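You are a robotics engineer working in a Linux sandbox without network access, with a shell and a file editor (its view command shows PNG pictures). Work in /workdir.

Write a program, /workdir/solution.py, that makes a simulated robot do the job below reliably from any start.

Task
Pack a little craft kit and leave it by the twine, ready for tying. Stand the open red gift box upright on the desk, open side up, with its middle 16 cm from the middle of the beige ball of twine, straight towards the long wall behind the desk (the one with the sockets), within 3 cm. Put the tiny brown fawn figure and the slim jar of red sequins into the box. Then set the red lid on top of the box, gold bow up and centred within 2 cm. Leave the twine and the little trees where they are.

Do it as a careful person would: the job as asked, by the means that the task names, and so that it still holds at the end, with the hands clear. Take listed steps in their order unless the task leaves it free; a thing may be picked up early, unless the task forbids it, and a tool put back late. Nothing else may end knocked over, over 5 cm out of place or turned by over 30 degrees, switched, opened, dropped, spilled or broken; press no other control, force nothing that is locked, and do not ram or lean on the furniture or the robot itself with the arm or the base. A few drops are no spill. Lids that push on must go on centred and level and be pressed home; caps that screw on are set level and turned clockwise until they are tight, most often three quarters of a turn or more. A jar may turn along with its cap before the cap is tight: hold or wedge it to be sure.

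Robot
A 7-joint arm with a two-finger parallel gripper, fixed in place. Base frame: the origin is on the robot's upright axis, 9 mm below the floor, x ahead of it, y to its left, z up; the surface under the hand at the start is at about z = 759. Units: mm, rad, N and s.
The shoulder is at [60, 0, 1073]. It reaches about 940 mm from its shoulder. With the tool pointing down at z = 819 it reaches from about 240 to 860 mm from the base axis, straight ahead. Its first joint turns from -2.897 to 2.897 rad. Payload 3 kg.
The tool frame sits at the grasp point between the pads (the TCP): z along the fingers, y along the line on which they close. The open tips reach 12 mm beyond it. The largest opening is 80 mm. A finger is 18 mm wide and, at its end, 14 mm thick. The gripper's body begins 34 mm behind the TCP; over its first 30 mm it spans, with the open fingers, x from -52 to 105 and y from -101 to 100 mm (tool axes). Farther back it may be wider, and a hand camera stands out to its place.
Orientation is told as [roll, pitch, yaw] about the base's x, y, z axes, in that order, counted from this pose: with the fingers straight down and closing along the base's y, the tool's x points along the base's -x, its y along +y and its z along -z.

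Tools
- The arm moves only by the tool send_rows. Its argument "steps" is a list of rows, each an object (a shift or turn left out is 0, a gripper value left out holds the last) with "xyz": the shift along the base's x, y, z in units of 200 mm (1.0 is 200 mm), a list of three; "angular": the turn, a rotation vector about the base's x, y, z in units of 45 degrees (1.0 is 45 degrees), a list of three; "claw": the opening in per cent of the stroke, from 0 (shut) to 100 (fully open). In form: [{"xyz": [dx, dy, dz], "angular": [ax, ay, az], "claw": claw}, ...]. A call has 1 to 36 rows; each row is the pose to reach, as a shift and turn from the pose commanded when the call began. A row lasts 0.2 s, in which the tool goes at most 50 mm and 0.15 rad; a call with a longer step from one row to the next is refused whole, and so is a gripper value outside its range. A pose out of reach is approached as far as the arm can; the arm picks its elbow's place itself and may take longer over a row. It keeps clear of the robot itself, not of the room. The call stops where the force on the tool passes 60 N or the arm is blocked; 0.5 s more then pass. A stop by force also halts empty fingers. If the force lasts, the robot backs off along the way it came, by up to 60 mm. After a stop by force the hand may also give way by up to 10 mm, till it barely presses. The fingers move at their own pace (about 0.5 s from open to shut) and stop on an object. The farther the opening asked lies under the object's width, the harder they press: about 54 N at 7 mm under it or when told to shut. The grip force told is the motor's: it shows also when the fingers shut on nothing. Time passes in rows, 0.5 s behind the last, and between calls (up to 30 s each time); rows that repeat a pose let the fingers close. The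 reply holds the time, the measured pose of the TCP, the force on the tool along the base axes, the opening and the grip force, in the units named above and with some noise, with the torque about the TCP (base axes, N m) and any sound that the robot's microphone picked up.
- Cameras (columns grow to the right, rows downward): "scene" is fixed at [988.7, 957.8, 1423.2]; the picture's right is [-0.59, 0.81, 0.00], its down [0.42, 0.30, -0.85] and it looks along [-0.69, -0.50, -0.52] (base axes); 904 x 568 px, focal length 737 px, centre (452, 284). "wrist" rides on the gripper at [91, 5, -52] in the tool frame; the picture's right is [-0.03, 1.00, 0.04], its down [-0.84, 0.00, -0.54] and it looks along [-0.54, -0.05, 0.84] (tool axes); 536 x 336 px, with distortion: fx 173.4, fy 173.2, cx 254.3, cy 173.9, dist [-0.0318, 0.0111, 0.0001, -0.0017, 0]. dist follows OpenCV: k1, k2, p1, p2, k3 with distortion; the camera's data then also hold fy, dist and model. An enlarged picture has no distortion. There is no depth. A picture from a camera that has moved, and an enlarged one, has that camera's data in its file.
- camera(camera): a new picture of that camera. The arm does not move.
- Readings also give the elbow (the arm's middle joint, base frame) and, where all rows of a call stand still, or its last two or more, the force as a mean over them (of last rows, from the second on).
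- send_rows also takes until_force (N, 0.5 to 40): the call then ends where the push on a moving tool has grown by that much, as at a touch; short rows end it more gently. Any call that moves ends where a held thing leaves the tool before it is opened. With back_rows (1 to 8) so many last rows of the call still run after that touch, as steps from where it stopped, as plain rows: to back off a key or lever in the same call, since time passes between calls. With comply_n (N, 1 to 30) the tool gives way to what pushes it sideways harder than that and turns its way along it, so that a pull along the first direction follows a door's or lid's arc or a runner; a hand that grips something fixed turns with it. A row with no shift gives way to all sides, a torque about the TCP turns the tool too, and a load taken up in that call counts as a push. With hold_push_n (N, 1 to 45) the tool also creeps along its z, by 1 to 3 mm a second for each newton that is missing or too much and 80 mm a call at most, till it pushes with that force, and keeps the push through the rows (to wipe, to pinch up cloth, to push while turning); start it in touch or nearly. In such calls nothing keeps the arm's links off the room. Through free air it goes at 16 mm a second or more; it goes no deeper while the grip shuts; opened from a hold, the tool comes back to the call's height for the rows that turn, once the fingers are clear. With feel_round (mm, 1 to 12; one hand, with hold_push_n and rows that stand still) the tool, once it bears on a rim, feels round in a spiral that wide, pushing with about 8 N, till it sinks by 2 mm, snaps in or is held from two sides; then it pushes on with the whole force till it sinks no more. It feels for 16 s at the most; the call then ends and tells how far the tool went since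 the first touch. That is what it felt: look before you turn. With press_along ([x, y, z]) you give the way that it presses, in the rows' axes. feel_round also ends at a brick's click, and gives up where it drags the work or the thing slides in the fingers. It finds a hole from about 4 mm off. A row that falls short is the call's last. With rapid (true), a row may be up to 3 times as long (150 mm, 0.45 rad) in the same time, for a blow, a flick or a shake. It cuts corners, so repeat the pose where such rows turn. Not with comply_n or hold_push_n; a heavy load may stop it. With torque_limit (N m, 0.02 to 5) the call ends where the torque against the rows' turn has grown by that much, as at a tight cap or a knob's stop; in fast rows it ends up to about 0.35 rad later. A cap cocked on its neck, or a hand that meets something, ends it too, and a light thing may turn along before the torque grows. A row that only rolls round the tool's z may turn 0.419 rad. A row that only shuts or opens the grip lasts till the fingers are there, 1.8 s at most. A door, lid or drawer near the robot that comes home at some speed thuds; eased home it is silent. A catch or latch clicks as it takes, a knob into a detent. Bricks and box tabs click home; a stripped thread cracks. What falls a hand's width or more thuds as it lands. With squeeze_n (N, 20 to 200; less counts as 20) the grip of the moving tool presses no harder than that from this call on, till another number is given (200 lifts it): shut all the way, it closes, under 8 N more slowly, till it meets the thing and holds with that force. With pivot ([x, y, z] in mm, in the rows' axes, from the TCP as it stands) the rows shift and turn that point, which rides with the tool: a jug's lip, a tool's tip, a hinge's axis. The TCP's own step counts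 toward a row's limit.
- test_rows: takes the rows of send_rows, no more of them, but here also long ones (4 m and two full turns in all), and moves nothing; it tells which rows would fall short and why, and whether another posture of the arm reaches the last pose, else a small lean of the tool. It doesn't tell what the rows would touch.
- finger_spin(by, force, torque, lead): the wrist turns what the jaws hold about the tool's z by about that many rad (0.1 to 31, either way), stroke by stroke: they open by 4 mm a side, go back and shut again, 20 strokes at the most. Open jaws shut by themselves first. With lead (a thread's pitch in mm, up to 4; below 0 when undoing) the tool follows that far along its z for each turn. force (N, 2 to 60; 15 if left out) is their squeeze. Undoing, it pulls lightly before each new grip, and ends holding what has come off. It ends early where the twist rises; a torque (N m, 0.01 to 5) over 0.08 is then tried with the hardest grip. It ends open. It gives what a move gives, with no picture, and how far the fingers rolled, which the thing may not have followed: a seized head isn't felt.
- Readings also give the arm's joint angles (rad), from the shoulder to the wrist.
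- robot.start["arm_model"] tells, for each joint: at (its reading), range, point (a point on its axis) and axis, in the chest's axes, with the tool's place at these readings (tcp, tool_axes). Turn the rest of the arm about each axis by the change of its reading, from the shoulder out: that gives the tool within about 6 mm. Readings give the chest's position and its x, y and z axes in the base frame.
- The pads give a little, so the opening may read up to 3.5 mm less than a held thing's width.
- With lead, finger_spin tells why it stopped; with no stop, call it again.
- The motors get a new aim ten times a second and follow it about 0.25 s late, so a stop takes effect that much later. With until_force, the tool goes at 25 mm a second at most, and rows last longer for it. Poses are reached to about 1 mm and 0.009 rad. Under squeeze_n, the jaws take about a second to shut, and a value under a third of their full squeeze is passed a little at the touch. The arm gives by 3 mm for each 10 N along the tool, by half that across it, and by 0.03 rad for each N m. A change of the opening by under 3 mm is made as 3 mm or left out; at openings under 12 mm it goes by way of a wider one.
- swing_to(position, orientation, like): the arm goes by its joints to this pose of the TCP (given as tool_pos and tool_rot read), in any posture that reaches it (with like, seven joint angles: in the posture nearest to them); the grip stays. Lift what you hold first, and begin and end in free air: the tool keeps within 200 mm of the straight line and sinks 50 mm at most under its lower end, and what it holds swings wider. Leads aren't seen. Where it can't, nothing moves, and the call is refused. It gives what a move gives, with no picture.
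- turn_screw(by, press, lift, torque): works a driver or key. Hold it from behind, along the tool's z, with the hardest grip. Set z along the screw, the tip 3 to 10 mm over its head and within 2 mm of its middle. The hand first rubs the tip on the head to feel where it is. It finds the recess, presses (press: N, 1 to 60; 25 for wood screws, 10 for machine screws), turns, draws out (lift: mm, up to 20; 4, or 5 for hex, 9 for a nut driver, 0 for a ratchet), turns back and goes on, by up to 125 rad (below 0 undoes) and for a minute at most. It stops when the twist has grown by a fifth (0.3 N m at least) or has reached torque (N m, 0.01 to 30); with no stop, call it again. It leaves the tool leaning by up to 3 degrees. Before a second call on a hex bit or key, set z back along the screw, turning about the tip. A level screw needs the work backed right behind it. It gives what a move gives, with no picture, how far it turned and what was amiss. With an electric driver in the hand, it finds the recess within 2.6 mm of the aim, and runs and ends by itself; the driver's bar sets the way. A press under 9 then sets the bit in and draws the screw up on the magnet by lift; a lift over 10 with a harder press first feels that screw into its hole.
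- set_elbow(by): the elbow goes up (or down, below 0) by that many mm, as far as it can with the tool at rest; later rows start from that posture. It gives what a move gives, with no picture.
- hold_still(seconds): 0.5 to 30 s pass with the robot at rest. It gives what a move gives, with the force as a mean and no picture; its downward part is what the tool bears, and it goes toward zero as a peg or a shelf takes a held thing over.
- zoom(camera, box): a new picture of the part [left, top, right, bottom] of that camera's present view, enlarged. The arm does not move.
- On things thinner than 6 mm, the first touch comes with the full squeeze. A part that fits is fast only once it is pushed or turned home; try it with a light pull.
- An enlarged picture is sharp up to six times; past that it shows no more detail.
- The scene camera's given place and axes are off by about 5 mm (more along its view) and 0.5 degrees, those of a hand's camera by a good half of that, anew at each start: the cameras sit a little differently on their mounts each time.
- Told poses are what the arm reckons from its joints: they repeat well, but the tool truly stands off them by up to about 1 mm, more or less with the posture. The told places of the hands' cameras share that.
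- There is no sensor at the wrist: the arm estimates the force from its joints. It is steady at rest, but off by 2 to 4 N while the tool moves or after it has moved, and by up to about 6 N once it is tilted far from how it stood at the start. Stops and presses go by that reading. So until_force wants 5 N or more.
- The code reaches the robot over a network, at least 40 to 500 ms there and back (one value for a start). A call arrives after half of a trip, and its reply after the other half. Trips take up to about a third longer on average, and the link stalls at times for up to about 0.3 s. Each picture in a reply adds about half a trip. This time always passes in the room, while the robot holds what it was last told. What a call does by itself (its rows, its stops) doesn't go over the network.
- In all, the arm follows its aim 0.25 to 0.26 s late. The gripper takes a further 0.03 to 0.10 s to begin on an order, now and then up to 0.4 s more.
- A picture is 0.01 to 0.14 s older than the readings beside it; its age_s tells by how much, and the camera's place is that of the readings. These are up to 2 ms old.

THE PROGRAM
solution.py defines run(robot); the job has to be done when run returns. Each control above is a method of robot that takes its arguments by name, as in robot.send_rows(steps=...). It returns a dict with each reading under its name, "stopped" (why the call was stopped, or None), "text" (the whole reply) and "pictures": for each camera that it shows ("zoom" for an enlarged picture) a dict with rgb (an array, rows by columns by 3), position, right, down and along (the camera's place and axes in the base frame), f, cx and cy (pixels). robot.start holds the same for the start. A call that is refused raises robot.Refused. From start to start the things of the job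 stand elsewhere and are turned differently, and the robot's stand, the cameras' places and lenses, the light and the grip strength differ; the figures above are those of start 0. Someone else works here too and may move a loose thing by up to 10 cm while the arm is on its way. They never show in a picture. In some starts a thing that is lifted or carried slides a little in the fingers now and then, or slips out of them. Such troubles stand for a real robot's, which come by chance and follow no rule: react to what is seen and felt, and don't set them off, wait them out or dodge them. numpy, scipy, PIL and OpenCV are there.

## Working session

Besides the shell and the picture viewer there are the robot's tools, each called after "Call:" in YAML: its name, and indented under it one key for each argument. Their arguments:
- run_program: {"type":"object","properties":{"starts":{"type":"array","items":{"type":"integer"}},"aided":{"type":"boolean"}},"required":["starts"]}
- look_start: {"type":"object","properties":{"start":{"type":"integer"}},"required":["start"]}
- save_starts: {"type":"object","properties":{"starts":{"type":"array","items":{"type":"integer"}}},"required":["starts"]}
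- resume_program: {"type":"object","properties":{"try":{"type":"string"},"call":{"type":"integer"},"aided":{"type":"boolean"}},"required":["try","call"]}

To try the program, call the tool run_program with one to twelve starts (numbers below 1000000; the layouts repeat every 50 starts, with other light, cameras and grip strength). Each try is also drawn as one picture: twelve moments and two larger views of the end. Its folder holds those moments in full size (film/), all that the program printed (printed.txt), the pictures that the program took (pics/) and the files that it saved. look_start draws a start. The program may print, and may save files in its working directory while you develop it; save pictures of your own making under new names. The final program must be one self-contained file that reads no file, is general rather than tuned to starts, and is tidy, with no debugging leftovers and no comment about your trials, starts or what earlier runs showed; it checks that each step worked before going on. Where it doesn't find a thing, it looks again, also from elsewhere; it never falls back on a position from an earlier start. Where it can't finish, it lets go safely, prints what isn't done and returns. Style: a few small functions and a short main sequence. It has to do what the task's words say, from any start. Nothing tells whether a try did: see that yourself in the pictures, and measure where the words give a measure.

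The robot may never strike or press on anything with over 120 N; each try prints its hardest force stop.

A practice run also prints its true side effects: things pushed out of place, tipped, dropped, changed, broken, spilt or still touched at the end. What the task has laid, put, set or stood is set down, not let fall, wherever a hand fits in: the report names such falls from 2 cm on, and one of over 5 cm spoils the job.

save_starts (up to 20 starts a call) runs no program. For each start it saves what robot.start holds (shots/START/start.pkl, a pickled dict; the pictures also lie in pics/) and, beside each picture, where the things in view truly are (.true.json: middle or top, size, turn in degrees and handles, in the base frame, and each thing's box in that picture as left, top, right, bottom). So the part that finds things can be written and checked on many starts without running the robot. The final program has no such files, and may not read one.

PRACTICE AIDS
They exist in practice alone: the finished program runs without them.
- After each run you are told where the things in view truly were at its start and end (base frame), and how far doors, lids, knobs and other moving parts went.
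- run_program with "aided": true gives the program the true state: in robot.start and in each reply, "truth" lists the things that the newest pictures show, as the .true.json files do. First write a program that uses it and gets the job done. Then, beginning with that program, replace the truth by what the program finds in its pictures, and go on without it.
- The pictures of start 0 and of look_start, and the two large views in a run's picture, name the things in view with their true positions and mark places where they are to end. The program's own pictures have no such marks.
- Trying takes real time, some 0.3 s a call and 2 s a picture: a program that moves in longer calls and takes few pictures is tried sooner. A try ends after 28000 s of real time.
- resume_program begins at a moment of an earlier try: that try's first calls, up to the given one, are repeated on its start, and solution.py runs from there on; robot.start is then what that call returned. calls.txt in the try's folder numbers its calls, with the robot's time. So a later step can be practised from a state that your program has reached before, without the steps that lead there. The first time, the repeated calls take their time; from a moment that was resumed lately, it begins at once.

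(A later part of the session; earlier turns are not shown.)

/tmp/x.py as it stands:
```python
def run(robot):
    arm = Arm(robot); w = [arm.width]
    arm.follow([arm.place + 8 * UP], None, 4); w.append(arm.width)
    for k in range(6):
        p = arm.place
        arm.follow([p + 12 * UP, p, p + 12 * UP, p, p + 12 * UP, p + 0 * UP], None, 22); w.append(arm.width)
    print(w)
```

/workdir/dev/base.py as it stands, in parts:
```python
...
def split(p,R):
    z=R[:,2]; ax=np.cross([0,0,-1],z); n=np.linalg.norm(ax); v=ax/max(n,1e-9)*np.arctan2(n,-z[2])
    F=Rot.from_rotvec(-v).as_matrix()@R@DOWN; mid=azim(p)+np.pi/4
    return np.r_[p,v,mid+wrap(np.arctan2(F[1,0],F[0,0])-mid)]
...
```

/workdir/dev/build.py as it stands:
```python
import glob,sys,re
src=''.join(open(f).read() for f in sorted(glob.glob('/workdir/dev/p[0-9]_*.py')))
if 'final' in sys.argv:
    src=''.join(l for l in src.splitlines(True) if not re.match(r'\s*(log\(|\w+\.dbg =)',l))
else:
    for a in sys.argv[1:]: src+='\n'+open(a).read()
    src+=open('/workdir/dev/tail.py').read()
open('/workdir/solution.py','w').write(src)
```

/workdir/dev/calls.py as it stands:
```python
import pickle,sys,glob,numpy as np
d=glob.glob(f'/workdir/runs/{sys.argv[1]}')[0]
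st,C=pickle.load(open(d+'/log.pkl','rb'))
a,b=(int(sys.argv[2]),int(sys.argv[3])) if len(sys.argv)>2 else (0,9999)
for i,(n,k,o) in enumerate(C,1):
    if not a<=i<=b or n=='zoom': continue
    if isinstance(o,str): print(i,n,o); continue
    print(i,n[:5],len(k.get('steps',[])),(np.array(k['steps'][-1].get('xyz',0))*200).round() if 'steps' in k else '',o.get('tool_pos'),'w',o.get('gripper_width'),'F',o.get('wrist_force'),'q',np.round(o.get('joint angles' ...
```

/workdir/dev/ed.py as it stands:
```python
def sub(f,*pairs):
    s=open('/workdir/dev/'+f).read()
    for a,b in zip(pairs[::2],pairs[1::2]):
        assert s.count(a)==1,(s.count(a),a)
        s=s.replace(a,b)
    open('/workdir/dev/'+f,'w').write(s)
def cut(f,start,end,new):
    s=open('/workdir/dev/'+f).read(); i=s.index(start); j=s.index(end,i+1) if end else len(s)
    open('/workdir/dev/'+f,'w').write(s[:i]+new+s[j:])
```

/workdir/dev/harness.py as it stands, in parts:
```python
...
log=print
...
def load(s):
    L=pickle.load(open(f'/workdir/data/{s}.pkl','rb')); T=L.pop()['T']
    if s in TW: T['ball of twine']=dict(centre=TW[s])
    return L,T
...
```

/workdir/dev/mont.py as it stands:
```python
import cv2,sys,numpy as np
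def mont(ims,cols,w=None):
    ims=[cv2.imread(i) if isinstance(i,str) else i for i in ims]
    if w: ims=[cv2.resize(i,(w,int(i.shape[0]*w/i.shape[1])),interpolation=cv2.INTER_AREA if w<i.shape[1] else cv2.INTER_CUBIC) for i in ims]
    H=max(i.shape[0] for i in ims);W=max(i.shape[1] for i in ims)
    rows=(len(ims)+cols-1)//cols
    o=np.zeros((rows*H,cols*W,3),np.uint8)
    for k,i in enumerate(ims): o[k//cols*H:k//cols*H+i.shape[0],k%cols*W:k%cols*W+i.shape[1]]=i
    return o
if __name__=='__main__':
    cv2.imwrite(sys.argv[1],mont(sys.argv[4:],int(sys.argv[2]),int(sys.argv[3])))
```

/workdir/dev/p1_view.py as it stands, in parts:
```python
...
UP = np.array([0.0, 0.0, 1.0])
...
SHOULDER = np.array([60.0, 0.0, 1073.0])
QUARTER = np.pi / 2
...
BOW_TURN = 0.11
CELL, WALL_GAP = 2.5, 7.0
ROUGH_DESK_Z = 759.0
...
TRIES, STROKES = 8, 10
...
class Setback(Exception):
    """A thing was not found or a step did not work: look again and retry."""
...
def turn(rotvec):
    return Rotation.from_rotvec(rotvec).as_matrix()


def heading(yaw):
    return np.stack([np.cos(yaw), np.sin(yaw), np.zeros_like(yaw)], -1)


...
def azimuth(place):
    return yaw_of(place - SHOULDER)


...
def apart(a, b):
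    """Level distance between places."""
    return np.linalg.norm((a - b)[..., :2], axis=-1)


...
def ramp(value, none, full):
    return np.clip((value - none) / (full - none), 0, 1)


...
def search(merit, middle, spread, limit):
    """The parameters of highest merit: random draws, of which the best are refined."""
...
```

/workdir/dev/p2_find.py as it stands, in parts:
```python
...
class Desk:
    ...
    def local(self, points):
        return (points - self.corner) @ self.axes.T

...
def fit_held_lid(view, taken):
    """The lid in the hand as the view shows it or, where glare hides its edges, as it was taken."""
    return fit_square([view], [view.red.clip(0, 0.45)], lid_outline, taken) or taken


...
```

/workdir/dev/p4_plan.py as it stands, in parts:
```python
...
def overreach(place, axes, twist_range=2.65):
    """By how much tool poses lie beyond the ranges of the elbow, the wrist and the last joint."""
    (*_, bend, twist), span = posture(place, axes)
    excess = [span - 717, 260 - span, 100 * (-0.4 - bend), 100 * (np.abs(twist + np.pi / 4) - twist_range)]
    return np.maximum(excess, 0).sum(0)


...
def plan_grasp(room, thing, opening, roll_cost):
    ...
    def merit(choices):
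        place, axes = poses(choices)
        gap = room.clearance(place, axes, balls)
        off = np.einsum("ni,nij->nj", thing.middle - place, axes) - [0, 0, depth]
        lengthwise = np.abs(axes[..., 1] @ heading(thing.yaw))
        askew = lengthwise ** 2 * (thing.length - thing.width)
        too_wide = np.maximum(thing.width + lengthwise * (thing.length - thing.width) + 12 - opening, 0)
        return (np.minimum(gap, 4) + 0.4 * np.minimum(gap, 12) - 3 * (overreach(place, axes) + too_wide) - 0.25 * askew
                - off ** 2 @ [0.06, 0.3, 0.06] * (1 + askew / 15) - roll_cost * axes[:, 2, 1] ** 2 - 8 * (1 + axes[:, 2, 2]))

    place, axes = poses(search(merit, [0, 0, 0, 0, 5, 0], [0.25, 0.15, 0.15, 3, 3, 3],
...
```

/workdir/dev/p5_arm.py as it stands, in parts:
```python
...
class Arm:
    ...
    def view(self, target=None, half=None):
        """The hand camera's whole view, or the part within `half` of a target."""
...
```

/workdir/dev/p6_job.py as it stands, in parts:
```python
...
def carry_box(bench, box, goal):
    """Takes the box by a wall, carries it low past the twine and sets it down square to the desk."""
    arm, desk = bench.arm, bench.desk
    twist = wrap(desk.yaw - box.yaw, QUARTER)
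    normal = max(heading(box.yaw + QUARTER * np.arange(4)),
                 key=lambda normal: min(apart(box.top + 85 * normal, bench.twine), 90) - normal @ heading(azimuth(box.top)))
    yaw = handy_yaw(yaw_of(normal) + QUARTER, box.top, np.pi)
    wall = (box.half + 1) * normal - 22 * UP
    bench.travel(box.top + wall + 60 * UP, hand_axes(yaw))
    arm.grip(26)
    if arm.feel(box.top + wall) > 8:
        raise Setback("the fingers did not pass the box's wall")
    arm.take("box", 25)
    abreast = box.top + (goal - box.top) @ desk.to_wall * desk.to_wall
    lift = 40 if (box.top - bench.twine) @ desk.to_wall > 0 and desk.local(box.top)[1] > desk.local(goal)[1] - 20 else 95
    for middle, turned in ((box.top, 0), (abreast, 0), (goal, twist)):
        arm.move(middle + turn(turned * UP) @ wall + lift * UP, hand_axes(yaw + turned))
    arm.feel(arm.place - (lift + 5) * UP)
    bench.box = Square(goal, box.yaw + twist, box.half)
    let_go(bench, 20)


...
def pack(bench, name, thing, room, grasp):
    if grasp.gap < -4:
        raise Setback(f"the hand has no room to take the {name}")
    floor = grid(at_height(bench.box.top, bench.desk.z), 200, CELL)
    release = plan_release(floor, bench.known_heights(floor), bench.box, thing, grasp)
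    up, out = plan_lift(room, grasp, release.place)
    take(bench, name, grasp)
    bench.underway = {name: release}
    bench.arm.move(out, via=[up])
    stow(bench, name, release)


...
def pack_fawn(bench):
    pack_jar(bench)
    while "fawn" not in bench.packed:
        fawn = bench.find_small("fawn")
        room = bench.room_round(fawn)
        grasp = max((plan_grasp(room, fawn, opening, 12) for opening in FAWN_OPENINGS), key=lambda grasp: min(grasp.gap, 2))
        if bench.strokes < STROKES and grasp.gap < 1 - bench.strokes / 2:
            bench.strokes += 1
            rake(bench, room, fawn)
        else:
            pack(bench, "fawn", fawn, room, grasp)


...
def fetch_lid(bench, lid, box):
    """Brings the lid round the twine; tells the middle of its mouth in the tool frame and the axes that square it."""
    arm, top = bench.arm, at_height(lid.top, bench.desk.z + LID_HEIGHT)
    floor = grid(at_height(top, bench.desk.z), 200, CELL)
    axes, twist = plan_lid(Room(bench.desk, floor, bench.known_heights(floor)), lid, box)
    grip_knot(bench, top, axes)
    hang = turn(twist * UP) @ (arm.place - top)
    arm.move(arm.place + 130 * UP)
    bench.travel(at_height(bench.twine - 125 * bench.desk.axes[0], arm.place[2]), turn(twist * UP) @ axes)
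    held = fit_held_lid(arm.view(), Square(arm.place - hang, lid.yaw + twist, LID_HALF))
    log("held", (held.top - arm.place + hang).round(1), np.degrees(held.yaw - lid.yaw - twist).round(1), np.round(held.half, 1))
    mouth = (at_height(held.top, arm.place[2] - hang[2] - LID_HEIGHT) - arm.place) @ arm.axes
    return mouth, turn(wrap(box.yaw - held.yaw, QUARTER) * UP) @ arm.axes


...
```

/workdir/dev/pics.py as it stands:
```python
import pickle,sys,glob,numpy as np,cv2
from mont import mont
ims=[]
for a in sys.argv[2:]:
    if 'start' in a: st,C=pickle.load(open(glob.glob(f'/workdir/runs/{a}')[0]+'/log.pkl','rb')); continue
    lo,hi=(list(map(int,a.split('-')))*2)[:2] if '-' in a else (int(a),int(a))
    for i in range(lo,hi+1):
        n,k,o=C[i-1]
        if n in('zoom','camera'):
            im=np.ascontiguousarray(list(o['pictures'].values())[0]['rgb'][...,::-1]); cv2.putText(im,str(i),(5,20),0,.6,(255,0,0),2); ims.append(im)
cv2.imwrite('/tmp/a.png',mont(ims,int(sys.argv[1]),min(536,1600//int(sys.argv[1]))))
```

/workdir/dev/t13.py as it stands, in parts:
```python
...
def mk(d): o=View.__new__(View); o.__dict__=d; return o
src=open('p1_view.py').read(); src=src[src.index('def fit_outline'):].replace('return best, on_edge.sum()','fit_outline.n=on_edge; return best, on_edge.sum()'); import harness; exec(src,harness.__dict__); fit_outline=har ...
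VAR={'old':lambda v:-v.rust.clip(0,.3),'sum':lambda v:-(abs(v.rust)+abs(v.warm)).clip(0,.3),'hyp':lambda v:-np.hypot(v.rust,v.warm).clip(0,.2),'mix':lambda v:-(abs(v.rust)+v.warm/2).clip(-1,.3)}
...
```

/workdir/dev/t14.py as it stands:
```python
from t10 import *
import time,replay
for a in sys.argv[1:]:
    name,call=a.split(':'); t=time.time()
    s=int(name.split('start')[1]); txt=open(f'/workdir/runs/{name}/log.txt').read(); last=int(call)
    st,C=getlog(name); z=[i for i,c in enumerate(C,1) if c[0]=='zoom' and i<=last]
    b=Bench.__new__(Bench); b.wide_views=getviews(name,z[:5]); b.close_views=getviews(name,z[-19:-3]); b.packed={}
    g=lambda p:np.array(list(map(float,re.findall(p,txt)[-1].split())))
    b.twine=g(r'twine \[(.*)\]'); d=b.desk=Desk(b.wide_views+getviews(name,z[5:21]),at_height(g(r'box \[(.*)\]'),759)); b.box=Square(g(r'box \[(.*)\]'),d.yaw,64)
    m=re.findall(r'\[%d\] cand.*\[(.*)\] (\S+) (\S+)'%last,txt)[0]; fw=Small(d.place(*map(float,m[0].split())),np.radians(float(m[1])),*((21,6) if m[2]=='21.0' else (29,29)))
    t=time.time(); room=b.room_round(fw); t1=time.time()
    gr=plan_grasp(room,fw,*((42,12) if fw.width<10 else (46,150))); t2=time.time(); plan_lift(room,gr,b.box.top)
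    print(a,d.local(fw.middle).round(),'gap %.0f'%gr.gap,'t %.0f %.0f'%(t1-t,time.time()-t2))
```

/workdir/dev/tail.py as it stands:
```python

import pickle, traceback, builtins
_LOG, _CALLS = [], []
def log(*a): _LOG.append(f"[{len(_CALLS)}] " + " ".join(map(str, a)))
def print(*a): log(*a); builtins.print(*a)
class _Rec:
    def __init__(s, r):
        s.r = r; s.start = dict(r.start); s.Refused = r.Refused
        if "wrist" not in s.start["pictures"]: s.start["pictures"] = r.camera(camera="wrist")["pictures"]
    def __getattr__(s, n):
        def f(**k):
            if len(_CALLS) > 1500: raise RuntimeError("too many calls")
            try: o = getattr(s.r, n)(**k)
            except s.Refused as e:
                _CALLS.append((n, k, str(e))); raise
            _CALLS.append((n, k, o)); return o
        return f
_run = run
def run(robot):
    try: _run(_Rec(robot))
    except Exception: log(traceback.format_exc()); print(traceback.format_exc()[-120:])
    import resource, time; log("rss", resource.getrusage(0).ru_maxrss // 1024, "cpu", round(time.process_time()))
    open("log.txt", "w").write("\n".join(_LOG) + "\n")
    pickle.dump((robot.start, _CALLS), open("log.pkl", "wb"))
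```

Call:
resume_program:
  try: "044_start35"
  call: 201

```text
start 35: the program ran to its end; ended at 375 s after 8 calls; force stops 0; side effects: the hand isn't clear of fawn; picture: runs/045_start35/film.png
truly, at the start (base frame, mm): gift box middle [317.0, -285.0, 802.0], turned 48.0 degrees; craft desk top [1056.0, -673.0, 753.0], turned -45.0 degrees; fawn figurine middle [884.0, -62.0, 767.0], turned 90.0 degrees; sequin jar middle [864.0, -101.0, 791.0], turned -58.0 degrees; box lid middle [314.0, -572.0, 779.0], turned -50.0 degrees; wired craft berry middle [574.0, -68.0, 758.0], turned 29.0 degrees; white pom-pom middle [491.0, -158.0, 758.0], turned -45.0 degrees; berry zip bag middle [596.0, -54.0, 757.0]; pom-pom zip bag middle [531.0, -145.0, 757.0]; light green pom-pom middle [549.0, -160.0, 758.0], turned -45.0 degrees
truly, at the end (base frame, mm): gift box middle [577.0, -403.0, 802.0], turned 45.0 degrees; fawn figurine middle [875.0, -63.0, 757.0], turned 34.0 degrees; sequin jar middle [555.0, -429.0, 795.0], turned -41.0 degrees; box lid middle [314.0, -572.0, 779.0], turned -50.0 degrees; blue bottle-brush tree middle [822.0, -56.0, 794.0], turned -18.0 degrees; mini teal bottle-brush tree middle [806.0, -94.0, 775.0], turned -45.0 degrees; mini teal bottle-brush tree middle [785.0, -77.0, 774.0], turned -45.0 degrees; frosted bottle-brush tree middle [773.0, -33.0, 807.0], turned -45.0 degrees; fir sprig middle [786.0, -137.0, 761.0], turned -45.0 degrees; fir sprig middle [797.0, -154.0, 761.0], turned -45.0 degrees; mini gift parcel middle [841.0, -179.0, 763.0], turned -40.0 degrees; fir sprig middle [764.0, -126.0, 761.0], turned -45.0 degrees; mini gift parcel middle [858.0, -193.0, 763.0], turned -39.0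 degrees; mini gift parcel middle [827.0, -195.0, 763.0], turned -39.0 degrees; mini gift parcel middle [875.0, -207.0, 763.0], turned -39.0 degrees; mini gift parcel middle [844.0, -209.0, 763.0], turned -39.0 degrees
[18.5, 18.5, 18.5, 18.5, 18.5, 18.5, 18.5, 0.0]
```

```bash
cd /workdir/dev; grep "grip 0 16.7" ../runs/040_start27/log.txt; sed -i 's/range(6)/range(20)/' /tmp/x.py; python3 build.py /tmp/x.py
```

```text
[204]   grip 0 16.7
```

Call:
resume_program:
  try: "040_start27"
  call: 204

```text
start 27: the program ran to its end; ended at 346 s after 22 calls; force stops 0; side effects: fawn is still touched; picture: runs/046_start27/film.png
truly, at the start (base frame, mm): gift box middle [475.0, 369.0, 802.0], turned -35.0 degrees; fawn figurine middle [63.0, 753.0, 767.0], turned -130.0 degrees; sequin jar middle [154.0, 781.0, 791.0], turned 37.0 degrees; box lid middle [604.0, 216.0, 779.0], turned -111.0 degrees
truly, at the end (base frame, mm): gift box middle [546.0, 593.0, 802.0], turned -42.0 degrees; fawn figurine middle [65.0, 754.0, 778.0], turned -131.0 degrees; sequin jar middle [567.0, 561.0, 795.0], turned 60.0 degrees; box lid middle [604.0, 216.0, 779.0], turned -111.0 degrees; blue bottle-brush tree middle [113.0, 747.0, 789.0], turned 33.0 degrees; frosted bottle-brush tree middle [90.0, 690.0, 801.0], turned 48.0 degrees; mini teal bottle-brush tree middle [133.0, 705.0, 771.0], turned 48.0 degrees; mini teal bottle-brush tree middle [149.0, 727.0, 772.0], turned 48.0 degrees; leaning frosted bottle-brush tree middle [67.0, 648.0, 799.0], turned 48.0 degrees; fir sprig middle [193.0, 709.0, 761.0], turned 48.0 degrees; fir sprig middle [183.0, 687.0, 761.0], turned 48.0 degrees; fir sprig middle [210.0, 721.0, 761.0], turned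 48.0 degrees; tall green bottle-brush tree middle [45.0, 600.0, 802.0], turned 48.0 degrees; mini gift parcel middle [232.0, 766.0, 763.0], turned 53.0 degrees; mini gift parcel middle [245.0, 784.0, 763.0], turned 54.0 degrees; mini gift parcel middle [249.0, 753.0, 763.0], turned 54.0 degrees
[16.7, 16.7, 16.7, 16.7, 16.7, 16.7, 16.7, 16.7, 16.7, 16.7, 16.7, 16.7, 16.7, 16.7, 16.7, 16.7, 16.7, 16.7, 16.7, 16.7, 16.7, 16.7]
```

```bash
cd /workdir/dev; python3 - <<'E'
import json,glob
out=[]
for s in range(20):
    T={t['name']:t for f in glob.glob(f'/workdir/shots/{s}/pics/*true.json') for t in json.load(open(f))['things']}
    if 'blue bottle-brush tree' in T and 'frosted bottle-brush tree' in T: out.append(round(T['blue bottle-brush tree']['yaw']-T['frosted bottle-brush tree']['yaw']))
print(out)
E
python3 pics.py 3 044_start34 306 380 193; python3 calls.py 044_start34 303 317 | cut -c1-130
```

```text
[]
303 send_ 2 0 [492.7, 164.3, 785.0] w 17.5 F [-1.2, -1.0, 1.0] q [0.3, 0.4, 0.0, 2.5, -0.0, 0.3, -0.7] 
304 send_ 6 [  0.   0. 130.] [492.2, 164.2, 914.9] w 15.8 F [-1.6, -0.1, -0.4] q [0.3, 0.0, 0.0, 2.5, 0.0, 0.6, -0.7] 
305 send_ 8 [-126.  105.    0.] [365.8, 269.8, 914.6] w 15.8 F [0.9, -2.1, 0.4] q [0.5, -0.1, 0.2, 2.7, 0.1, 0.6, -0.2] 
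307 send_ 10 [-23. 200.   2.] [343.8, 469.8, 916.5] w 15.6 F [-1.4, -1.7, 1.5] q [0.6, 0.2, 0.4, 2.2, -0.1, 0.7, 0.3] 
308 send_ 5 [-8.  1. -9.] [335.1, 470.7, 907.9] w 15.6 F [0.9, -1.7, 1.6] q [0.7, 0.2, 0.3, 2.3, -0.4, 0.6, 0.5] 
309 send_ 7 [  0.  -0. -20.] [335.0, 470.7, 889.1] w 15.6 F [-0.8, -2.4, 5.0] q [0.8, 0.3, 0.3, 2.3, -0.4, 0.6, 0.6] 
310 send_ 5 [14. -1. -2.] [343.2, 470.4, 888.8] w 15.6 F [-0.2, -0.4, 3.9] q [0.7, 0.3, 0.3, 2.3, -0.4, 0.6, 0.5] stopped in row 5
311 send_ 3 [ 6. -1. -1.] [343.4, 470.1, 888.6] w 15.6 F [-1.3, -1.7, 6.6] q [0.7, 0.3, 0.3, 2.3, -0.4, 0.6, 0.5] stopped in row 2
312 send_ 7 [16. -1. -8.] [343.7, 470.8, 888.3] w 15.6 F [-1.2, -1.4, 4.7] q [0.7, 0.3, 0.3, 2.3, -0.4, 0.6, 0.5] stopped in row 2
313 send_ 15 [ 16.  -2. -41.] [343.2, 470.8, 888.4] w 15.4 F [-0.5, 0.6, 1.8] q [0.7, 0.3, 0.3, 2.3, -0.4, 0.6, 0.5] stopped in ro
314 send_ 3 [ 0.  0. 37.] [342.9, 469.1, 923.8] w 15.4 F [-1.9, -0.2, -0.4] q [0.7, 0.2, 0.3, 2.3, -0.3, 0.7, 0.4] 
315 send_ 16 [ 150. -305.    1.] [492.9, 165.0, 925.1] w 15.1 F [-0.5, -0.3, 1.5] q [0.3, -0.0, 0.1, 2.5, 0.0, 0.7, -0.7] 
316 send_ 29 [  -0.   -1. -140.] [492.6, 164.2, 798.7] w 15.1 F [-1.5, -1.0, 1.6] q [0.3, 0.3, 0.1, 2.5, -0.1, 0.3, -0.7] stopped 
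317 send_ 3 [  0.   0. -14.] [492.9, 164.3, 798.2] w 15.1 F [-1.6, -0.8, 2.9] q [0.3, 0.3, 0.1, 2.5, -0.1, 0.3, -0.7] stopped in r
```

View /tmp/a.png

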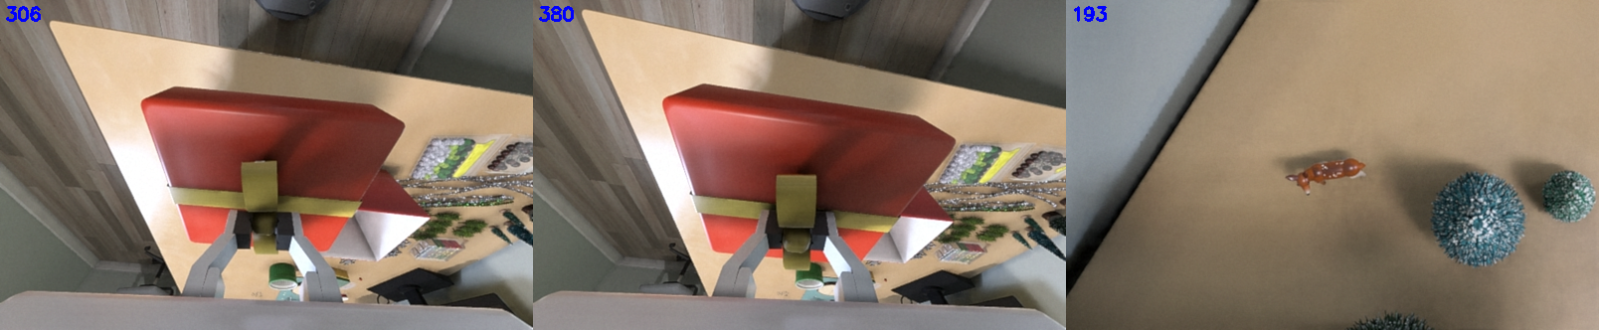

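```bash
cd /workdir/dev; python3 - <<'E'
import glob,re,json
rows=[]
for d in sorted(glob.glob('../runs/0[2-4]*')):
    try: L=open(d+'/log.txt').read().splitlines()
    except: continue
    if int(d[8:11])<26 or int(d[8:11]) in (41,42,43): continue
    last=None
    for i,l in enumerate(L):
        if 'cand' in l: last=l if l.endswith('21.0') else None; G=[]
        if 'stroke' in l: last=None
        if 'grasp gap' in l and last: G.append(re.findall(r'gap (\S+) mid \[(.*)\] lean (\S+) roll (\S+) along (\S+)',l)[0])
        m=re.search(r'grip 0 (\S+)',l)
        if m and last and G:
            g=max(G,key=lambda g:min(float(g[0]),2))
            w=float(m.group(1)); nxt=[x for x in L[i+1:] if 'Setback' in x or 'grip' in x][:1]
            h=re.findall(r'(\d+)\.\]',last)[0]
            if h!='4' and (float(g[4])>0.4 or w<1): rows.append((float(g[4]),w,' '.join(g[1].replace('.','').split()),g[2],g[3],'SLIP' if nxt and 'slipped' in nxt[0] else '',d[8:].replace('_start','/')))
            last=None
for r in sorted(rows): print(*r)
out=[]
for s in range(20):
    T={t['name']:t for f in glob.glob(f'/workdir/shots/{s}/pics/*true.json') for t in json.load(open(f))['things']}
    if 'blue bottle-brush tree' in T: out.append((T['blue bottle-brush tree']['yaw'],T.get('craft desk',{}).get('yaw')))
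print(out)
E
python3 - <<'E'
import sys; sys.path.insert(0,'/workdir/dev')
from harness import *
o=[]
for s in range(20):
    L,T=load(s)
    try: o.append(round((T['blue bottle-brush tree']['yaw']-T['craft desk']['yaw']+180)%360-180))
    except Exception as e: o.append(None)
print(o)
E
```

```text
0.41 6.3 1 0 1 2 -0.03  040/23
0.42 5.8 0 -0 2 18 0.05  032/12
0.42 6.4 0 -0 1 1 0.00  044/30
0.45 5.6 -1 -0 10 25 -0.31  029/0
0.53 6.0 -0 -0 6 17 -0.22  032/18
0.65 0.0 0 -0 10 21 -0.32  029/0
0.66 5.3 -1 0 2 13 0.06  032/17
0.67 6.0 0 -0 3 21 -0.12  044/33
0.74 5.9 1 -0 10 44 0.01  044/39
0.78 0.0 1 0 1 12 -0.08  044/34
0.84 16.9 0 0 2 27 -0.00 SLIP 044/31
0.9 21.4 -2 -0 9 23 0.02 SLIP 029/7
0.92 13.3 0 0 1 1 0.02  040/22
0.93 13.7 -2 0 7 15 0.22 SLIP 031/17
0.93 15.7 0 0 1 5 0.04  044/32
0.95 17.5 -3 -0 4 22 0.01  032/7
0.95 18.5 0 0 2 19 -0.09 SLIP 044/35
0.96 0.0 1 1 6 39 0.00  037/14
0.97 17.6 2 1 7 39 -0.02  038/64
0.98 0.0 -1 -0 2 38 -0.01  032/14
0.98 14.4 1 -0 1 6 -0.09  044/37
0.99 16.7 0 0 1 12 -0.06  040/27
[]
[23, -56, None, -16, 16, -48, 0, 0, 0, 0, 6, 43, 5, 0, 7, 0, 0, 0, -5, -29]
```

```bash
cd /workdir/dev; cat > /tmp/e.py <<'E'
from ed import *
sub('p4_plan.py','''        return (np.minimum(gap, 4) + 0.4 * np.minimum(gap, 12) - 3 * (overreach(place, axes) + too_wide) - 0.25 * askew
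                - off ** 2 @ [0.06, 0.3, 0.06] * (1 + askew / 15) - roll_cost * axes[:, 2, 1] ** 2 - 8 * (1 + axes[:, 2, 2]))
''','''        return (2 * np.minimum(gap, 4) + 0.4 * np.minimum(gap, 12) - 5 * (overreach(place, axes) + too_wide)
                - 0.25 * askew - 8 * ramp(askew, 4.5, 10) - off ** 2 @ [0.06, 0.3, 0.06] * (1 + askew / 15)
                - roll_cost * axes[:, 2, 1] ** 2 - 8 * (1 + axes[:, 2, 2]))
''')
sub('p6_job.py','''    normal = max(heading(box.yaw + QUARTER * np.arange(4)),
                 key=lambda normal: min(apart(box.top + 85 * normal, bench.twine), 90) - normal @ heading(azimuth(box.top)))
''','''    normals = heading(box.yaw + QUARTER * np.arange(4))
    cramped = np.maximum([90 - apart(box.top + 85 * normals, bench.twine), 320 - apart(box.top + 65 * normals, SHOULDER)], 0)
    normal = normals[np.argmin(cramped.sum(0) + np.exp((apart(goal + 65 * normals, SHOULDER) - 700) / 30))]
''',
'''    hang = turn(twist * UP) @ (arm.place - top)
''','''    hang, knot_width = turn(twist * UP) @ (arm.place - top), arm.width
''',
'''    held = fit_held_lid(arm.view()''','''    if arm.width < knot_width - 1.2:
        raise Setback("the lid has slid in the fingers")
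    held = fit_held_lid(arm.view()''',
'''        if bench.strokes < STROKES and grasp.gap < 1 - bench.strokes / 2:
''','''        by_the_trees = bench.desk.local(fawn.middle)[1] < 170
        if bench.strokes < STROKES and grasp.gap < (1 - bench.strokes / 2 if by_the_trees else LEAST_GAP):
''','if grasp.gap < -4:','if grasp.gap < LEAST_GAP:')
sub('p1_view.py','CELL, WALL_GAP = 2.5, 7.0','CELL, WALL_GAP, LEAST_GAP = 2.5, 7.0, -4.0')
E
PYTHONPATH=$PYTHONPATH:. python3 /tmp/e.py
f(){ echo $1:$(grep -m1 -E "cand.*close 0\.[4-9].* 21.0$" ../runs/$1/log.txt | sed -E 's/^\[([0-9]+).*/\1/'); }
export OMP_NUM_THREADS=1; (python3 t14.py $(f 044_start31) $(f 040_start22) $(f 044_start32) $(f 044_start35) $(f 044_start39) > /tmp/o1 2>&1 &  python3 t14.py $(f 044_start37) $(f 040_start27) $(f 044_start34) $(f 032_start7) $(f 038_start64) > /tmp/o2 2>&1; wait); grep -hv "^lift" /tmp/o1 /tmp/o2;  grep -h "grasp gap" ../runs/044_start3[1257]/log.txt ../runs/040_start2[27]/log.txt | grep -E "along (0.[89]|1)" | grep -v " [67].\]" | head -12; python3 - <<'E'
import glob,pickle
o=[]
for d in sorted(glob.glob('/workdir/runs/04[04]*')):
    st,C=pickle.load(open(d+'/log.pkl','rb'))
    for i,(f,k,r) in enumerate(C):
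        if k.get('squeeze_n')==30 and i+3<len(C): o.append(round(r['gripper_width']-C[i+2][2].get('gripper_width',0),1))
print(o)
E
```

```text
grasp gap 9.0 mid [1. 0. 4.] lean 27 roll 0.10 along 0.76
044_start31:191 [362.  70.  16.] gap 9 t 2 0
grasp gap 5.0 mid [ 1. -0.  3.] lean 7 roll -0.12 along 0.09
040_start22:196 [ 23. 276.  16.] gap 5 t 2 0
grasp gap 5.6 mid [-2. -0.  4.] lean 4 roll -0.06 along 0.11
044_start32:191 [ 27. 235.  16.] gap 6 t 2 0
grasp gap 4.3 mid [ 2. -1.  5.] lean 14 roll -0.21 along 0.76
044_start35:191 [296.  47.  16.] gap 4 t 1 0
grasp gap 2.5 mid [ 2. -0. 10.] lean 44 roll 0.17 along 0.63
044_start39:193 [386.  93.  16.] gap 2 t 2 0
grasp gap 7.5 mid [ 1. -0.  1.] lean 6 roll -0.10 along 0.98
044_start37:193 [177.  66.  16.] gap 8 t 2 0
grasp gap 9.4 mid [0. 0. 1.] lean 13 roll -0.06 along 1.00
040_start27:194 [224.  46.  16.] gap 9 t 2 0
grasp gap 5.0 mid [ 2. -0.  3.] lean 11 roll -0.17 along 0.54
044_start34:193 [235.  54.  16.] gap 5 t 2 0
grasp gap 3.4 mid [-3. -0.  4.] lean 21 roll -0.03 along 0.94
032_start7:190 [250.  26.  15.] gap 3 t 2 0
grasp gap 2.5 mid [-0.  1.  6.] lean 41 roll 0.04 along 0.98
038_start64:197 [361.  93.  16.] gap 2 t 2 0
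[191] grasp gap 12.7 mid [0. 0. 2.] lean 27 roll -0.00 along 0.84
[191] grasp gap 12.2 mid [ 0. -0.  1.] lean 27 roll -0.02 along 0.85
[191] grasp gap 12.2 mid [0. 0. 1.] lean 5 roll 0.04 along 0.93
[191] grasp gap 12.5 mid [-0. -0.  1.] lean 4 roll -0.01 along 0.90
[191] grasp gap 4.6 mid [0. 0. 2.] lean 19 roll -0.09 along 0.95
[191] grasp gap 4.6 mid [ 0. -0.  1.] lean 18 roll -0.08 along 0.96
[591] grasp gap 5.0 mid [-2.  1. 10.] lean 1 roll 0.02 along 0.90
[591] grasp gap 5.0 mid [-0.  0. 10.] lean 2 roll -0.00 along 0.99
[720] grasp gap 5.0 mid [-1.  0. 10.] lean 7 roll 0.00 along 0.93
[720] grasp gap 7.1 mid [-2.  0. 11.] lean 12 roll -0.00 along 0.88
[193] grasp gap 7.5 mid [ 1. -0.  1.] lean 6 roll -0.09 along 0.98
[193] grasp gap 7.9 mid [ 1. -0.  1.] lean 6 roll -0.09 along 0.98
[0.0, 0.0, 0.0, 0.0, 0.0, 3.5, 2.9, 0.0, 0.0, 0.0, 0.0, 0.0, 0.0, 0.0, 0.0, 1.7, 0.0, -14.0, 3.7, 0.0, 0.0, 0.0, 0.0, 3.5, 0.0]
```

```bash
cd /workdir/dev; cat > /tmp/e.py <<'E'
from ed import *
sub('p4_plan.py','''        return (2 * np.minimum(gap, 4) + 0.4 * np.minimum(gap, 12) - 5 * (overreach(place, axes) + too_wide)
                - 0.25 * askew - 8 * ramp(askew, 4.5, 10) - off ** 2''','''        by_the_ends = ramp(askew, 4.5, 8) * (height > 10)
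        return (2 * np.minimum(gap, 4) + 0.4 * np.minimum(gap, 12) - 5 * (overreach(place, axes) + too_wide)
                - 0.25 * askew - 8 * by_the_ends - off ** 2''')
sub('p6_job.py','knot_width - 1.2','knot_width - 1')
E
PYTHONPATH=$PYTHONPATH:. python3 /tmp/e.py; python3 build.py; python3 -m py_compile ../solution.py && echo ok
```

```text
ok
```

Call:
run_program:
  starts: [72,80,82,84,85,89]

```text
start 72: the program ran to its end; ended at 478 s after 302 calls; force stops 0; side effects: none; picture: runs/047_start72/film.png
truly, at the start (base frame, mm): gift box middle [341.0, 317.0, 793.0], turned 122.0 degrees; craft desk top [807.0, 977.0, 745.0], turned 39.0 degrees; fawn figurine middle [112.0, 522.0, 758.0], turned 142.0 degrees; sequin jar middle [206.0, 843.0, 783.0], turned 39.0 degrees; box lid middle [494.0, 119.0, 771.0], turned -127.0 degrees; ball of twine middle [564.0, 379.0, 778.0], turned 39.0 degrees
truly, at the end (base frame, mm): gift box middle [474.0, 502.0, 793.0], turned 129.0 degrees; craft desk top [807.0, 977.0, 745.0], turned 39.0 degrees; box lid middle [473.0, 502.0, 842.0], turned -141.0 degrees; ball of twine middle [564.0, 379.0, 778.0], turned 39.0 degrees; pine pick middle [423.0, 611.0, 762.0], turned 49.0 degrees; pine pick middle [361.0, 594.0, 761.0], turned 39.0 degrees; glitter snowflake middle [460.0, 679.0, 746.0], turned -146.0 degrees; pine pick middle [401.0, 674.0, 762.0], turned 39.0 degrees; white pom-pom middle [285.0, 504.0, 750.0], turned 39.0 degrees; white pom-pom middle [280.0, 496.0, 750.0], turned 39.0 degrees; white pom-pom middle [274.0, 489.0, 750.0], turned 39.0 degrees; white pom-pom middle [276.0, 509.0, 750.0], turned 39.0 degrees; pine pick middle [320.0, 622.0, 762.0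], turned 39.0 degrees; white pom-pom middle [271.0, 501.0, 750.0], turned 39.0 degrees; white pom-pom middle [268.0, 481.0, 750.0], turned 39.0 degrees; neon yellow pom-pom middle [271.0, 517.0, 750.0], turned 39.0 degrees
Setback: the fingers missed the lid.
The kit is packed.

start 80: the program ran to its end; ended at 517 s after 288 calls; force stops 0; side effects: none; picture: runs/047_start80/film.png
truly, at the start (base frame, mm): gift box middle [405.0, 18.0, 803.0], turned 97.0 degrees; craft desk top [1188.0, 185.0, 755.0], turned -3.0 degrees; fawn figurine middle [413.0, 516.0, 770.0], turned 53.0 degrees; sequin jar middle [668.0, 458.0, 793.0], turned 0.0 degrees; box lid middle [516.0, -260.0, 781.0], turned -65.0 degrees; white pom-pom middle [415.0, 164.0, 760.0], turned -3.0 degrees; white pom-pom middle [420.0, 173.0, 760.0], turned -3.0 degrees; white pom-pom middle [426.0, 166.0, 760.0], turned -3.0 degrees; white pom-pom middle [436.0, 168.0, 760.0], turned -3.0 degrees; light green pom-pom middle [421.0, 207.0, 760.0], turned -3.0 degrees; white pom-pom middle [446.0, 169.0, 760.0], turned -3.0 degrees; dark green pom-pom middle [421.0, 220.0, 760.0], turned -3.0 degrees; neon yellow pom-pom middle [437.0, 204.0, 760.0], turned -3.0 degrees; white pom-pom middle [453.0, 188.0, 760.0], turned -3.0 degrees; white pom-pom middle [459.0, 180.0, 760.0], turned -3.0 degrees; light green pom-pom middle [449.0, 216.0, 760.0], turned -3.0 degrees
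truly, at the end (base frame, mm): gift box middle [770.0, 23.0, 803.0], turned 87.0 degrees; craft desk top [1188.0, 185.0, 755.0], turned -3.0 degrees; box lid middle [770.0, 22.0, 852.0], turned -3.0 degrees; ball of twine middle [754.0, -129.0, 790.0], turned -3.0 degrees; white glue pot middle [919.0, -2.0, 778.0], turned -3.0 degrees; sponge middle [891.0, 138.0, 771.0]; pine pick middle [659.0, 164.0, 771.0], turned -14.0 degrees; glitter snowflake middle [729.0, 205.0, 757.0], turned 172.0 degrees; glitter snowflake middle [801.0, 214.0, 756.0], turned 42.0 degrees; pine pick middle [683.0, 227.0, 773.0], turned -3.0 degrees; pine pick middle [601.0, 193.0, 771.0], turned -3.0 degrees; glitter snowflake middle [730.0, 241.0, 758.0], turned -34.0 degrees; glitter snowflake middle [730.0, 266.0, 758.0], turned -2.0 degrees; glitter snowflake middle [827.0, 261.0, 756.0], turned -153.0 degrees; glitter snowflake middle [776.0, 271.0, 758.0], turned -34.0 degrees; pine pick middle [628.0, 248.0, 772.0], turned -3.0 degrees
Setback: a thing slipped out of the fingers.
The kit is packed.

start 82: the program ran to its end; ended at 86 s after 80 calls; force stops 0; side effects: none; picture: runs/047_start82/film.png
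truly, at the start (base frame, mm): gift box middle [535.0, 36.0, 804.0], turned -95.0 degrees; craft desk top [1232.0, 180.0, 755.0], turned -4.0 degrees; fawn figurine middle [419.0, 364.0, 769.0], turned -113.0 degrees; sequin jar middle [713.0, 480.0, 793.0], turned -20.0 degrees; box lid middle [589.0, -141.0, 781.0], turned 100.0 degrees; berry zip bag middle [478.0, 343.0, 759.0]; tall green bottle-brush tree middle [499.0, 455.0, 810.0], turned -4.0 degrees; pom-pom zip bag middle [490.0, 232.0, 759.0]; light green pom-pom middle [513.0, 232.0, 761.0], turned -4.0 degrees; white pom-pom middle [459.0, 178.0, 761.0], turned -4.0 degrees; tinsel pipe cleaner middle [540.0, 295.0, 763.0]; dark green pom-pom middle [523.0, 243.0, 760.0], turned -5.0 degrees; tinsel pipe cleaner middle [537.0, 321.0, 762.0]; white pom-pom middle [480.0, 181.0, 760.0], turned -5.0 degrees; light green pom-pom middle [524.0, 233.0, 760.0], turned -4.0 degrees; tinsel pipe cleaner middle [534.0, 296.0, 758.0]
truly, at the end (base frame, mm): gift box middle [535.0, 36.0, 804.0], turned -95.0 degrees; craft desk top [1232.0, 180.0, 755.0], turned -4.0 degrees; fawn figurine middle [419.0, 364.0, 769.0], turned -113.0 degrees; sequin jar middle [713.0, 480.0, 793.0], turned -20.0 degrees; box lid middle [589.0, -141.0, 781.0], turned 100.0 degrees
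Setback: the desk's edges were not found.
Setback: the desk's edges were not found.
Setback: the desk's edges were not found.
Setback: the desk's edges were not found.
Setback: the desk's edges were not found.
Setback: the desk's edges were not found.
Setback: the desk's edges were not found.
Setback: the desk's edges were not found.
Not done: look over the desk; stand the box by the twine; put the jar into the box; put the fawn into the box; set the lid on the box.

start 84: the program ran to its end; ended at 520 s after 261 calls; force stops 0; side effects: none; picture: runs/047_start84/film.png
truly, at the start (base frame, mm): gift box middle [314.0, 392.0, 791.0], turned 42.0 degrees; craft desk top [719.0, 1019.0, 742.0], turned 42.0 degrees; fawn figurine middle [59.0, 831.0, 756.0], turned -5.0 degrees; sequin jar middle [120.0, 855.0, 780.0], turned 32.0 degrees; box lid middle [493.0, 165.0, 768.0], turned -126.0 degrees; ball of twine middle [459.0, 352.0, 775.0], turned 42.0 degrees; white pom-pom middle [225.0, 517.0, 747.0], turned 42.0 degrees; white pom-pom middle [220.0, 508.0, 747.0], turned 42.0 degrees; white pom-pom middle [215.0, 501.0, 747.0], turned 42.0 degrees; white pom-pom middle [209.0, 493.0, 747.0], turned 42.0 degrees; white pom-pom middle [203.0, 485.0, 747.0], turned 42.0 degrees; white pom-pom middle [197.0, 477.0, 747.0], turned 42.0 degrees; white pom-pom middle [216.0, 521.0, 747.0], turned 42.0 degrees; white pom-pom middle [211.0, 512.0, 747.0], turned 42.0 degrees; white pom-pom middle [205.0, 502.0, 747.0], turned 42.0 degrees; white pom-pom middle [199.0, 494.0, 747.0], turned 42.0 degrees
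truly, at the end (base frame, mm): gift box middle [363.0, 470.0, 791.0], turned 41.0 degrees; craft desk top [719.0, 1019.0, 742.0], turned 42.0 degrees; box lid middle [364.0, 469.0, 839.0], turned -138.0 degrees; ball of twine middle [459.0, 352.0, 775.0], turned 42.0 degrees; white pom-pom middle [225.0, 517.0, 747.0], turned 42.0 degrees; pine pick middle [296.0, 611.0, 760.0], turned 42.0 degrees; white pom-pom middle [220.0, 508.0, 747.0], turned 42.0 degrees; pine pick middle [339.0, 637.0, 759.0], turned 42.0 degrees; white pom-pom middle [215.0, 501.0, 747.0], turned 42.0 degrees; white pom-pom middle [209.0, 493.0, 747.0], turned 42.0 degrees; white pom-pom middle [216.0, 521.0, 747.0], turned 42.0 degrees; white pom-pom middle [203.0, 485.0, 747.0], turned 42.0 degrees; white pom-pom middle [211.0, 512.0, 747.0], turned 42.0 degrees; white pom-pom middle [205.0, 502.0, 747.0], turned 42.0 degrees; white pom-pom middle [197.0, 477.0, 747.0], turned 42.0 degrees; white pom-pom middle [199.0, 494.0, 747.0], turned 42.0 degrees
The kit is packed.

start 85: the program ran to its end; ended at 792 s after 546 calls; force stops 0; side effects: none; picture: runs/047_start85/film.png
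truly, at the start (base frame, mm): gift box middle [317.0, -285.0, 802.0], turned 48.0 degrees; fawn figurine middle [884.0, -62.0, 767.0], turned 90.0 degrees; sequin jar middle [864.0, -101.0, 791.0], turned -58.0 degrees; box lid middle [314.0, -572.0, 779.0], turned -50.0 degrees; white pom-pom middle [517.0, -174.0, 758.0], turned -45.0 degrees; pom-pom zip bag middle [531.0, -145.0, 757.0]; white pom-pom middle [515.0, -193.0, 758.0], turned -45.0 degrees; white pom-pom middle [534.0, -183.0, 758.0], turned -45.0 degrees; light green pom-pom middle [549.0, -160.0, 758.0], turned -45.0 degrees; white pom-pom middle [534.0, -194.0, 758.0], turned -45.0 degrees; light green pom-pom middle [549.0, -170.0, 758.0], turned -45.0 degrees; white pom-pom middle [531.0, -203.0, 758.0], turned -45.0 degrees; neon yellow pom-pom middle [542.0, -188.0, 758.0], turned -45.0 degrees; white pom-pom middle [548.0, -180.0, 758.0], turned -45.0 degrees; light green pom-pom middle [558.0, -167.0, 758.0], turned -45.0 degrees; dark green pom-pom middle [564.0, -159.0, 758.0], turned -45.0 degrees
truly, at the end (base frame, mm): gift box middle [577.0, -405.0, 802.0], turned 44.0 degrees; fawn figurine middle [943.0, -199.0, 756.0], turned -108.0 degrees; sequin jar middle [547.0, -383.0, 795.0], turned -145.0 degrees; box lid middle [314.0, -572.0, 779.0], turned -50.0 degrees; frosted bottle-brush tree middle [773.0, -33.0, 807.0], turned -45.0 degrees; blue bottle-brush tree middle [822.0, -56.0, 794.0], turned -18.0 degrees; leaning frosted bottle-brush tree middle [732.0, -8.0, 806.0], turned -45.0 degrees; mini teal bottle-brush tree middle [785.0, -77.0, 774.0], turned -45.0 degrees; mini teal bottle-brush tree middle [806.0, -94.0, 775.0], turned -45.0 degrees; tall green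 bottle-brush tree middle [685.0, 17.0, 809.0], turned -45.0 degrees; fir sprig middle [764.0, -126.0, 761.0], turned -45.0 degrees; fir sprig middle [786.0, -137.0, 761.0], turned -45.0 degrees; fir sprig middle [797.0, -154.0, 761.0], turned -45.0 degrees; mini gift parcel middle [842.0, -181.0, 763.0], turned -41.0 degrees; fir sprig middle [699.0, -173.0, 760.0], turned -45.0 degrees; fir sprig middle [722.0, -188.0, 761.0], turned -45.0 degrees
Setback: the fingers missed the fawn.
Setback: there is no room to push the fawn.
Setback: there is no room to push the fawn.
Setback: there is no room to push the fawn.
Setback: there is no room to push the fawn.
Setback: there is no room to push the fawn.
Setback: there is no room to push the fawn.
Setback: there is no room to push the fawn.
Not done: put the fawn into the box; set the lid on the box.

start 89: the program ran to its end; ended at 434 s after 255 calls; force stops 0; side effects: none; picture: runs/047_start89/film.png
truly, at the start (base frame, mm): gift box middle [216.0, 308.0, 798.0], turned -38.0 degrees; craft desk top [614.0, 1038.0, 750.0], turned 45.0 degrees; fawn figurine middle [100.0, 896.0, 764.0], turned 131.0 degrees; sequin jar middle [46.0, 846.0, 788.0], turned 59.0 degrees; box lid middle [449.0, 281.0, 776.0], turned 105.0 degrees; white pom-pom middle [106.0, 455.0, 755.0], turned 45.0 degrees; white pom-pom middle [93.0, 465.0, 755.0], turned 45.0 degrees; white pom-pom middle [103.0, 465.0, 755.0], turned 45.0 degrees; white pom-pom middle [86.0, 471.0, 754.0], turned 45.0 degrees; white pom-pom middle [113.0, 465.0, 754.0], turned 45.0 degrees; white pom-pom middle [98.0, 473.0, 755.0], turned 45.0 degrees; white pom-pom middle [78.0, 476.0, 755.0], turned 45.0 degrees; neon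 yellow pom-pom middle [87.0, 480.0, 755.0], turned 45.0 degrees; white pom-pom middle [118.0, 473.0, 755.0], turned 45.0 degrees; light green pom-pom middle [79.0, 488.0, 755.0], turned 45.0 degrees; neon yellow pom-pom middle [89.0, 490.0, 755.0], turned 45.0 degrees
truly, at the end (base frame, mm): gift box middle [380.0, 566.0, 798.0], turned -45.0 degrees; craft desk top [614.0, 1038.0, 750.0], turned 45.0 degrees; box lid middle [380.0, 565.0, 846.0], turned 45.0 degrees; ball of twine middle [484.0, 454.0, 786.0], turned 45.0 degrees; pine pick middle [252.0, 639.0, 767.0], turned 45.0 degrees; glitter snowflake middle [338.0, 724.0, 751.0], turned -10.0 degrees; pine pick middle [211.0, 611.0, 767.0], turned 45.0 degrees; white glue pot middle [569.0, 713.0, 773.0], turned 45.0 degrees; glitter snowflake middle [288.0, 714.0, 752.0], turned -141.0 degrees; pine pick middle [242.0, 695.0, 767.0], turned 45.0 degrees; glitter snowflake middle [263.0, 739.0, 753.0], turned 13.0 degrees; pine pick middle [189.0, 669.0, 767.0], turned 45.0 degrees; pine pick middle [166.0, 634.0, 768.0], turned 45.0 degrees; glitter snowflake middle [292.0, 770.0, 753.0], turned -146.0 degrees; sponge middle [454.0, 818.0, 766.0]; white pom-pom middle [144.0, 514.0, 755.0], turned 45.0 degrees
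The kit is packed.
```

```bash
cd /workdir/dev; grep -B12 -m1 "missed the fawn" ../runs/047_start85/log.txt | tr -s ' ' | tr '\n' ';'; echo; for s in 72 80 84 89; do grep -E "grasp gap|grip 0" ../runs/047_start$s/log.txt | sed -n '4,6p' | tr -s ' ' | tr '\n' ';'; echo; done; python3 pics.py 3 047_start82 1-10
```

```text
[189] cand 0.37 was 0.26 close 0.63 [297. 47. 16.] 92.0 21.0;[189] grasp gap 2.5 mid [5. 1. 6.] lean 16 roll -0.23 along 0.63;[189] grasp gap 2.5 mid [5. 1. 6.] lean 16 roll -0.23 along 0.63;[189] release rise [46.2] z [ 0.01 -0. -1. ] [ -0. -4. -39.];[189] lift 135 [-111. -110. 0.];[193] grip 42.0 41.9;[195] feel False [-0. 0.6 -0.3];[196] feel False [-0.2 -0.1 0.3];[197] again [0.1 0.1 0.7];[198] feel False [0.1 0.1 0.7];[199] feel True [-0.3 0.1 4.6];[200] grip 0 0.0;[200] Setback: the fingers missed the fawn.;
[195] grasp gap 3.5 mid [0. 0. 1.] lean 3 roll -0.01 along 0.24;[195] grasp gap 4.3 mid [ 1. -0. 2.] lean 8 roll 0.13 along 0.44;[204] grip 0 6.1;
[159] grip 0 27.5;[219] grasp gap 12.4 mid [ 0. -0. 1.] lean 1 roll 0.02 along 0.42;[219] grasp gap 12.5 mid [-0. -0. 1.] lean 1 roll -0.01 along 0.42;
[193] grasp gap 5.5 mid [ 1. -0. 4.] lean 12 roll -0.19 along 0.55;[193] grasp gap 7.8 mid [1. 0. 5.] lean 14 roll -0.24 along 0.55;[203] grip 0 6.0;
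[187] grasp gap 4.4 mid [ 2. -1. 12.] lean 40 roll 0.21 along 0.50;[187] grasp gap 4.4 mid [ 2. -1. 12.] lean 40 roll 0.21 along 0.50;[195] grip 0 5.9;
```

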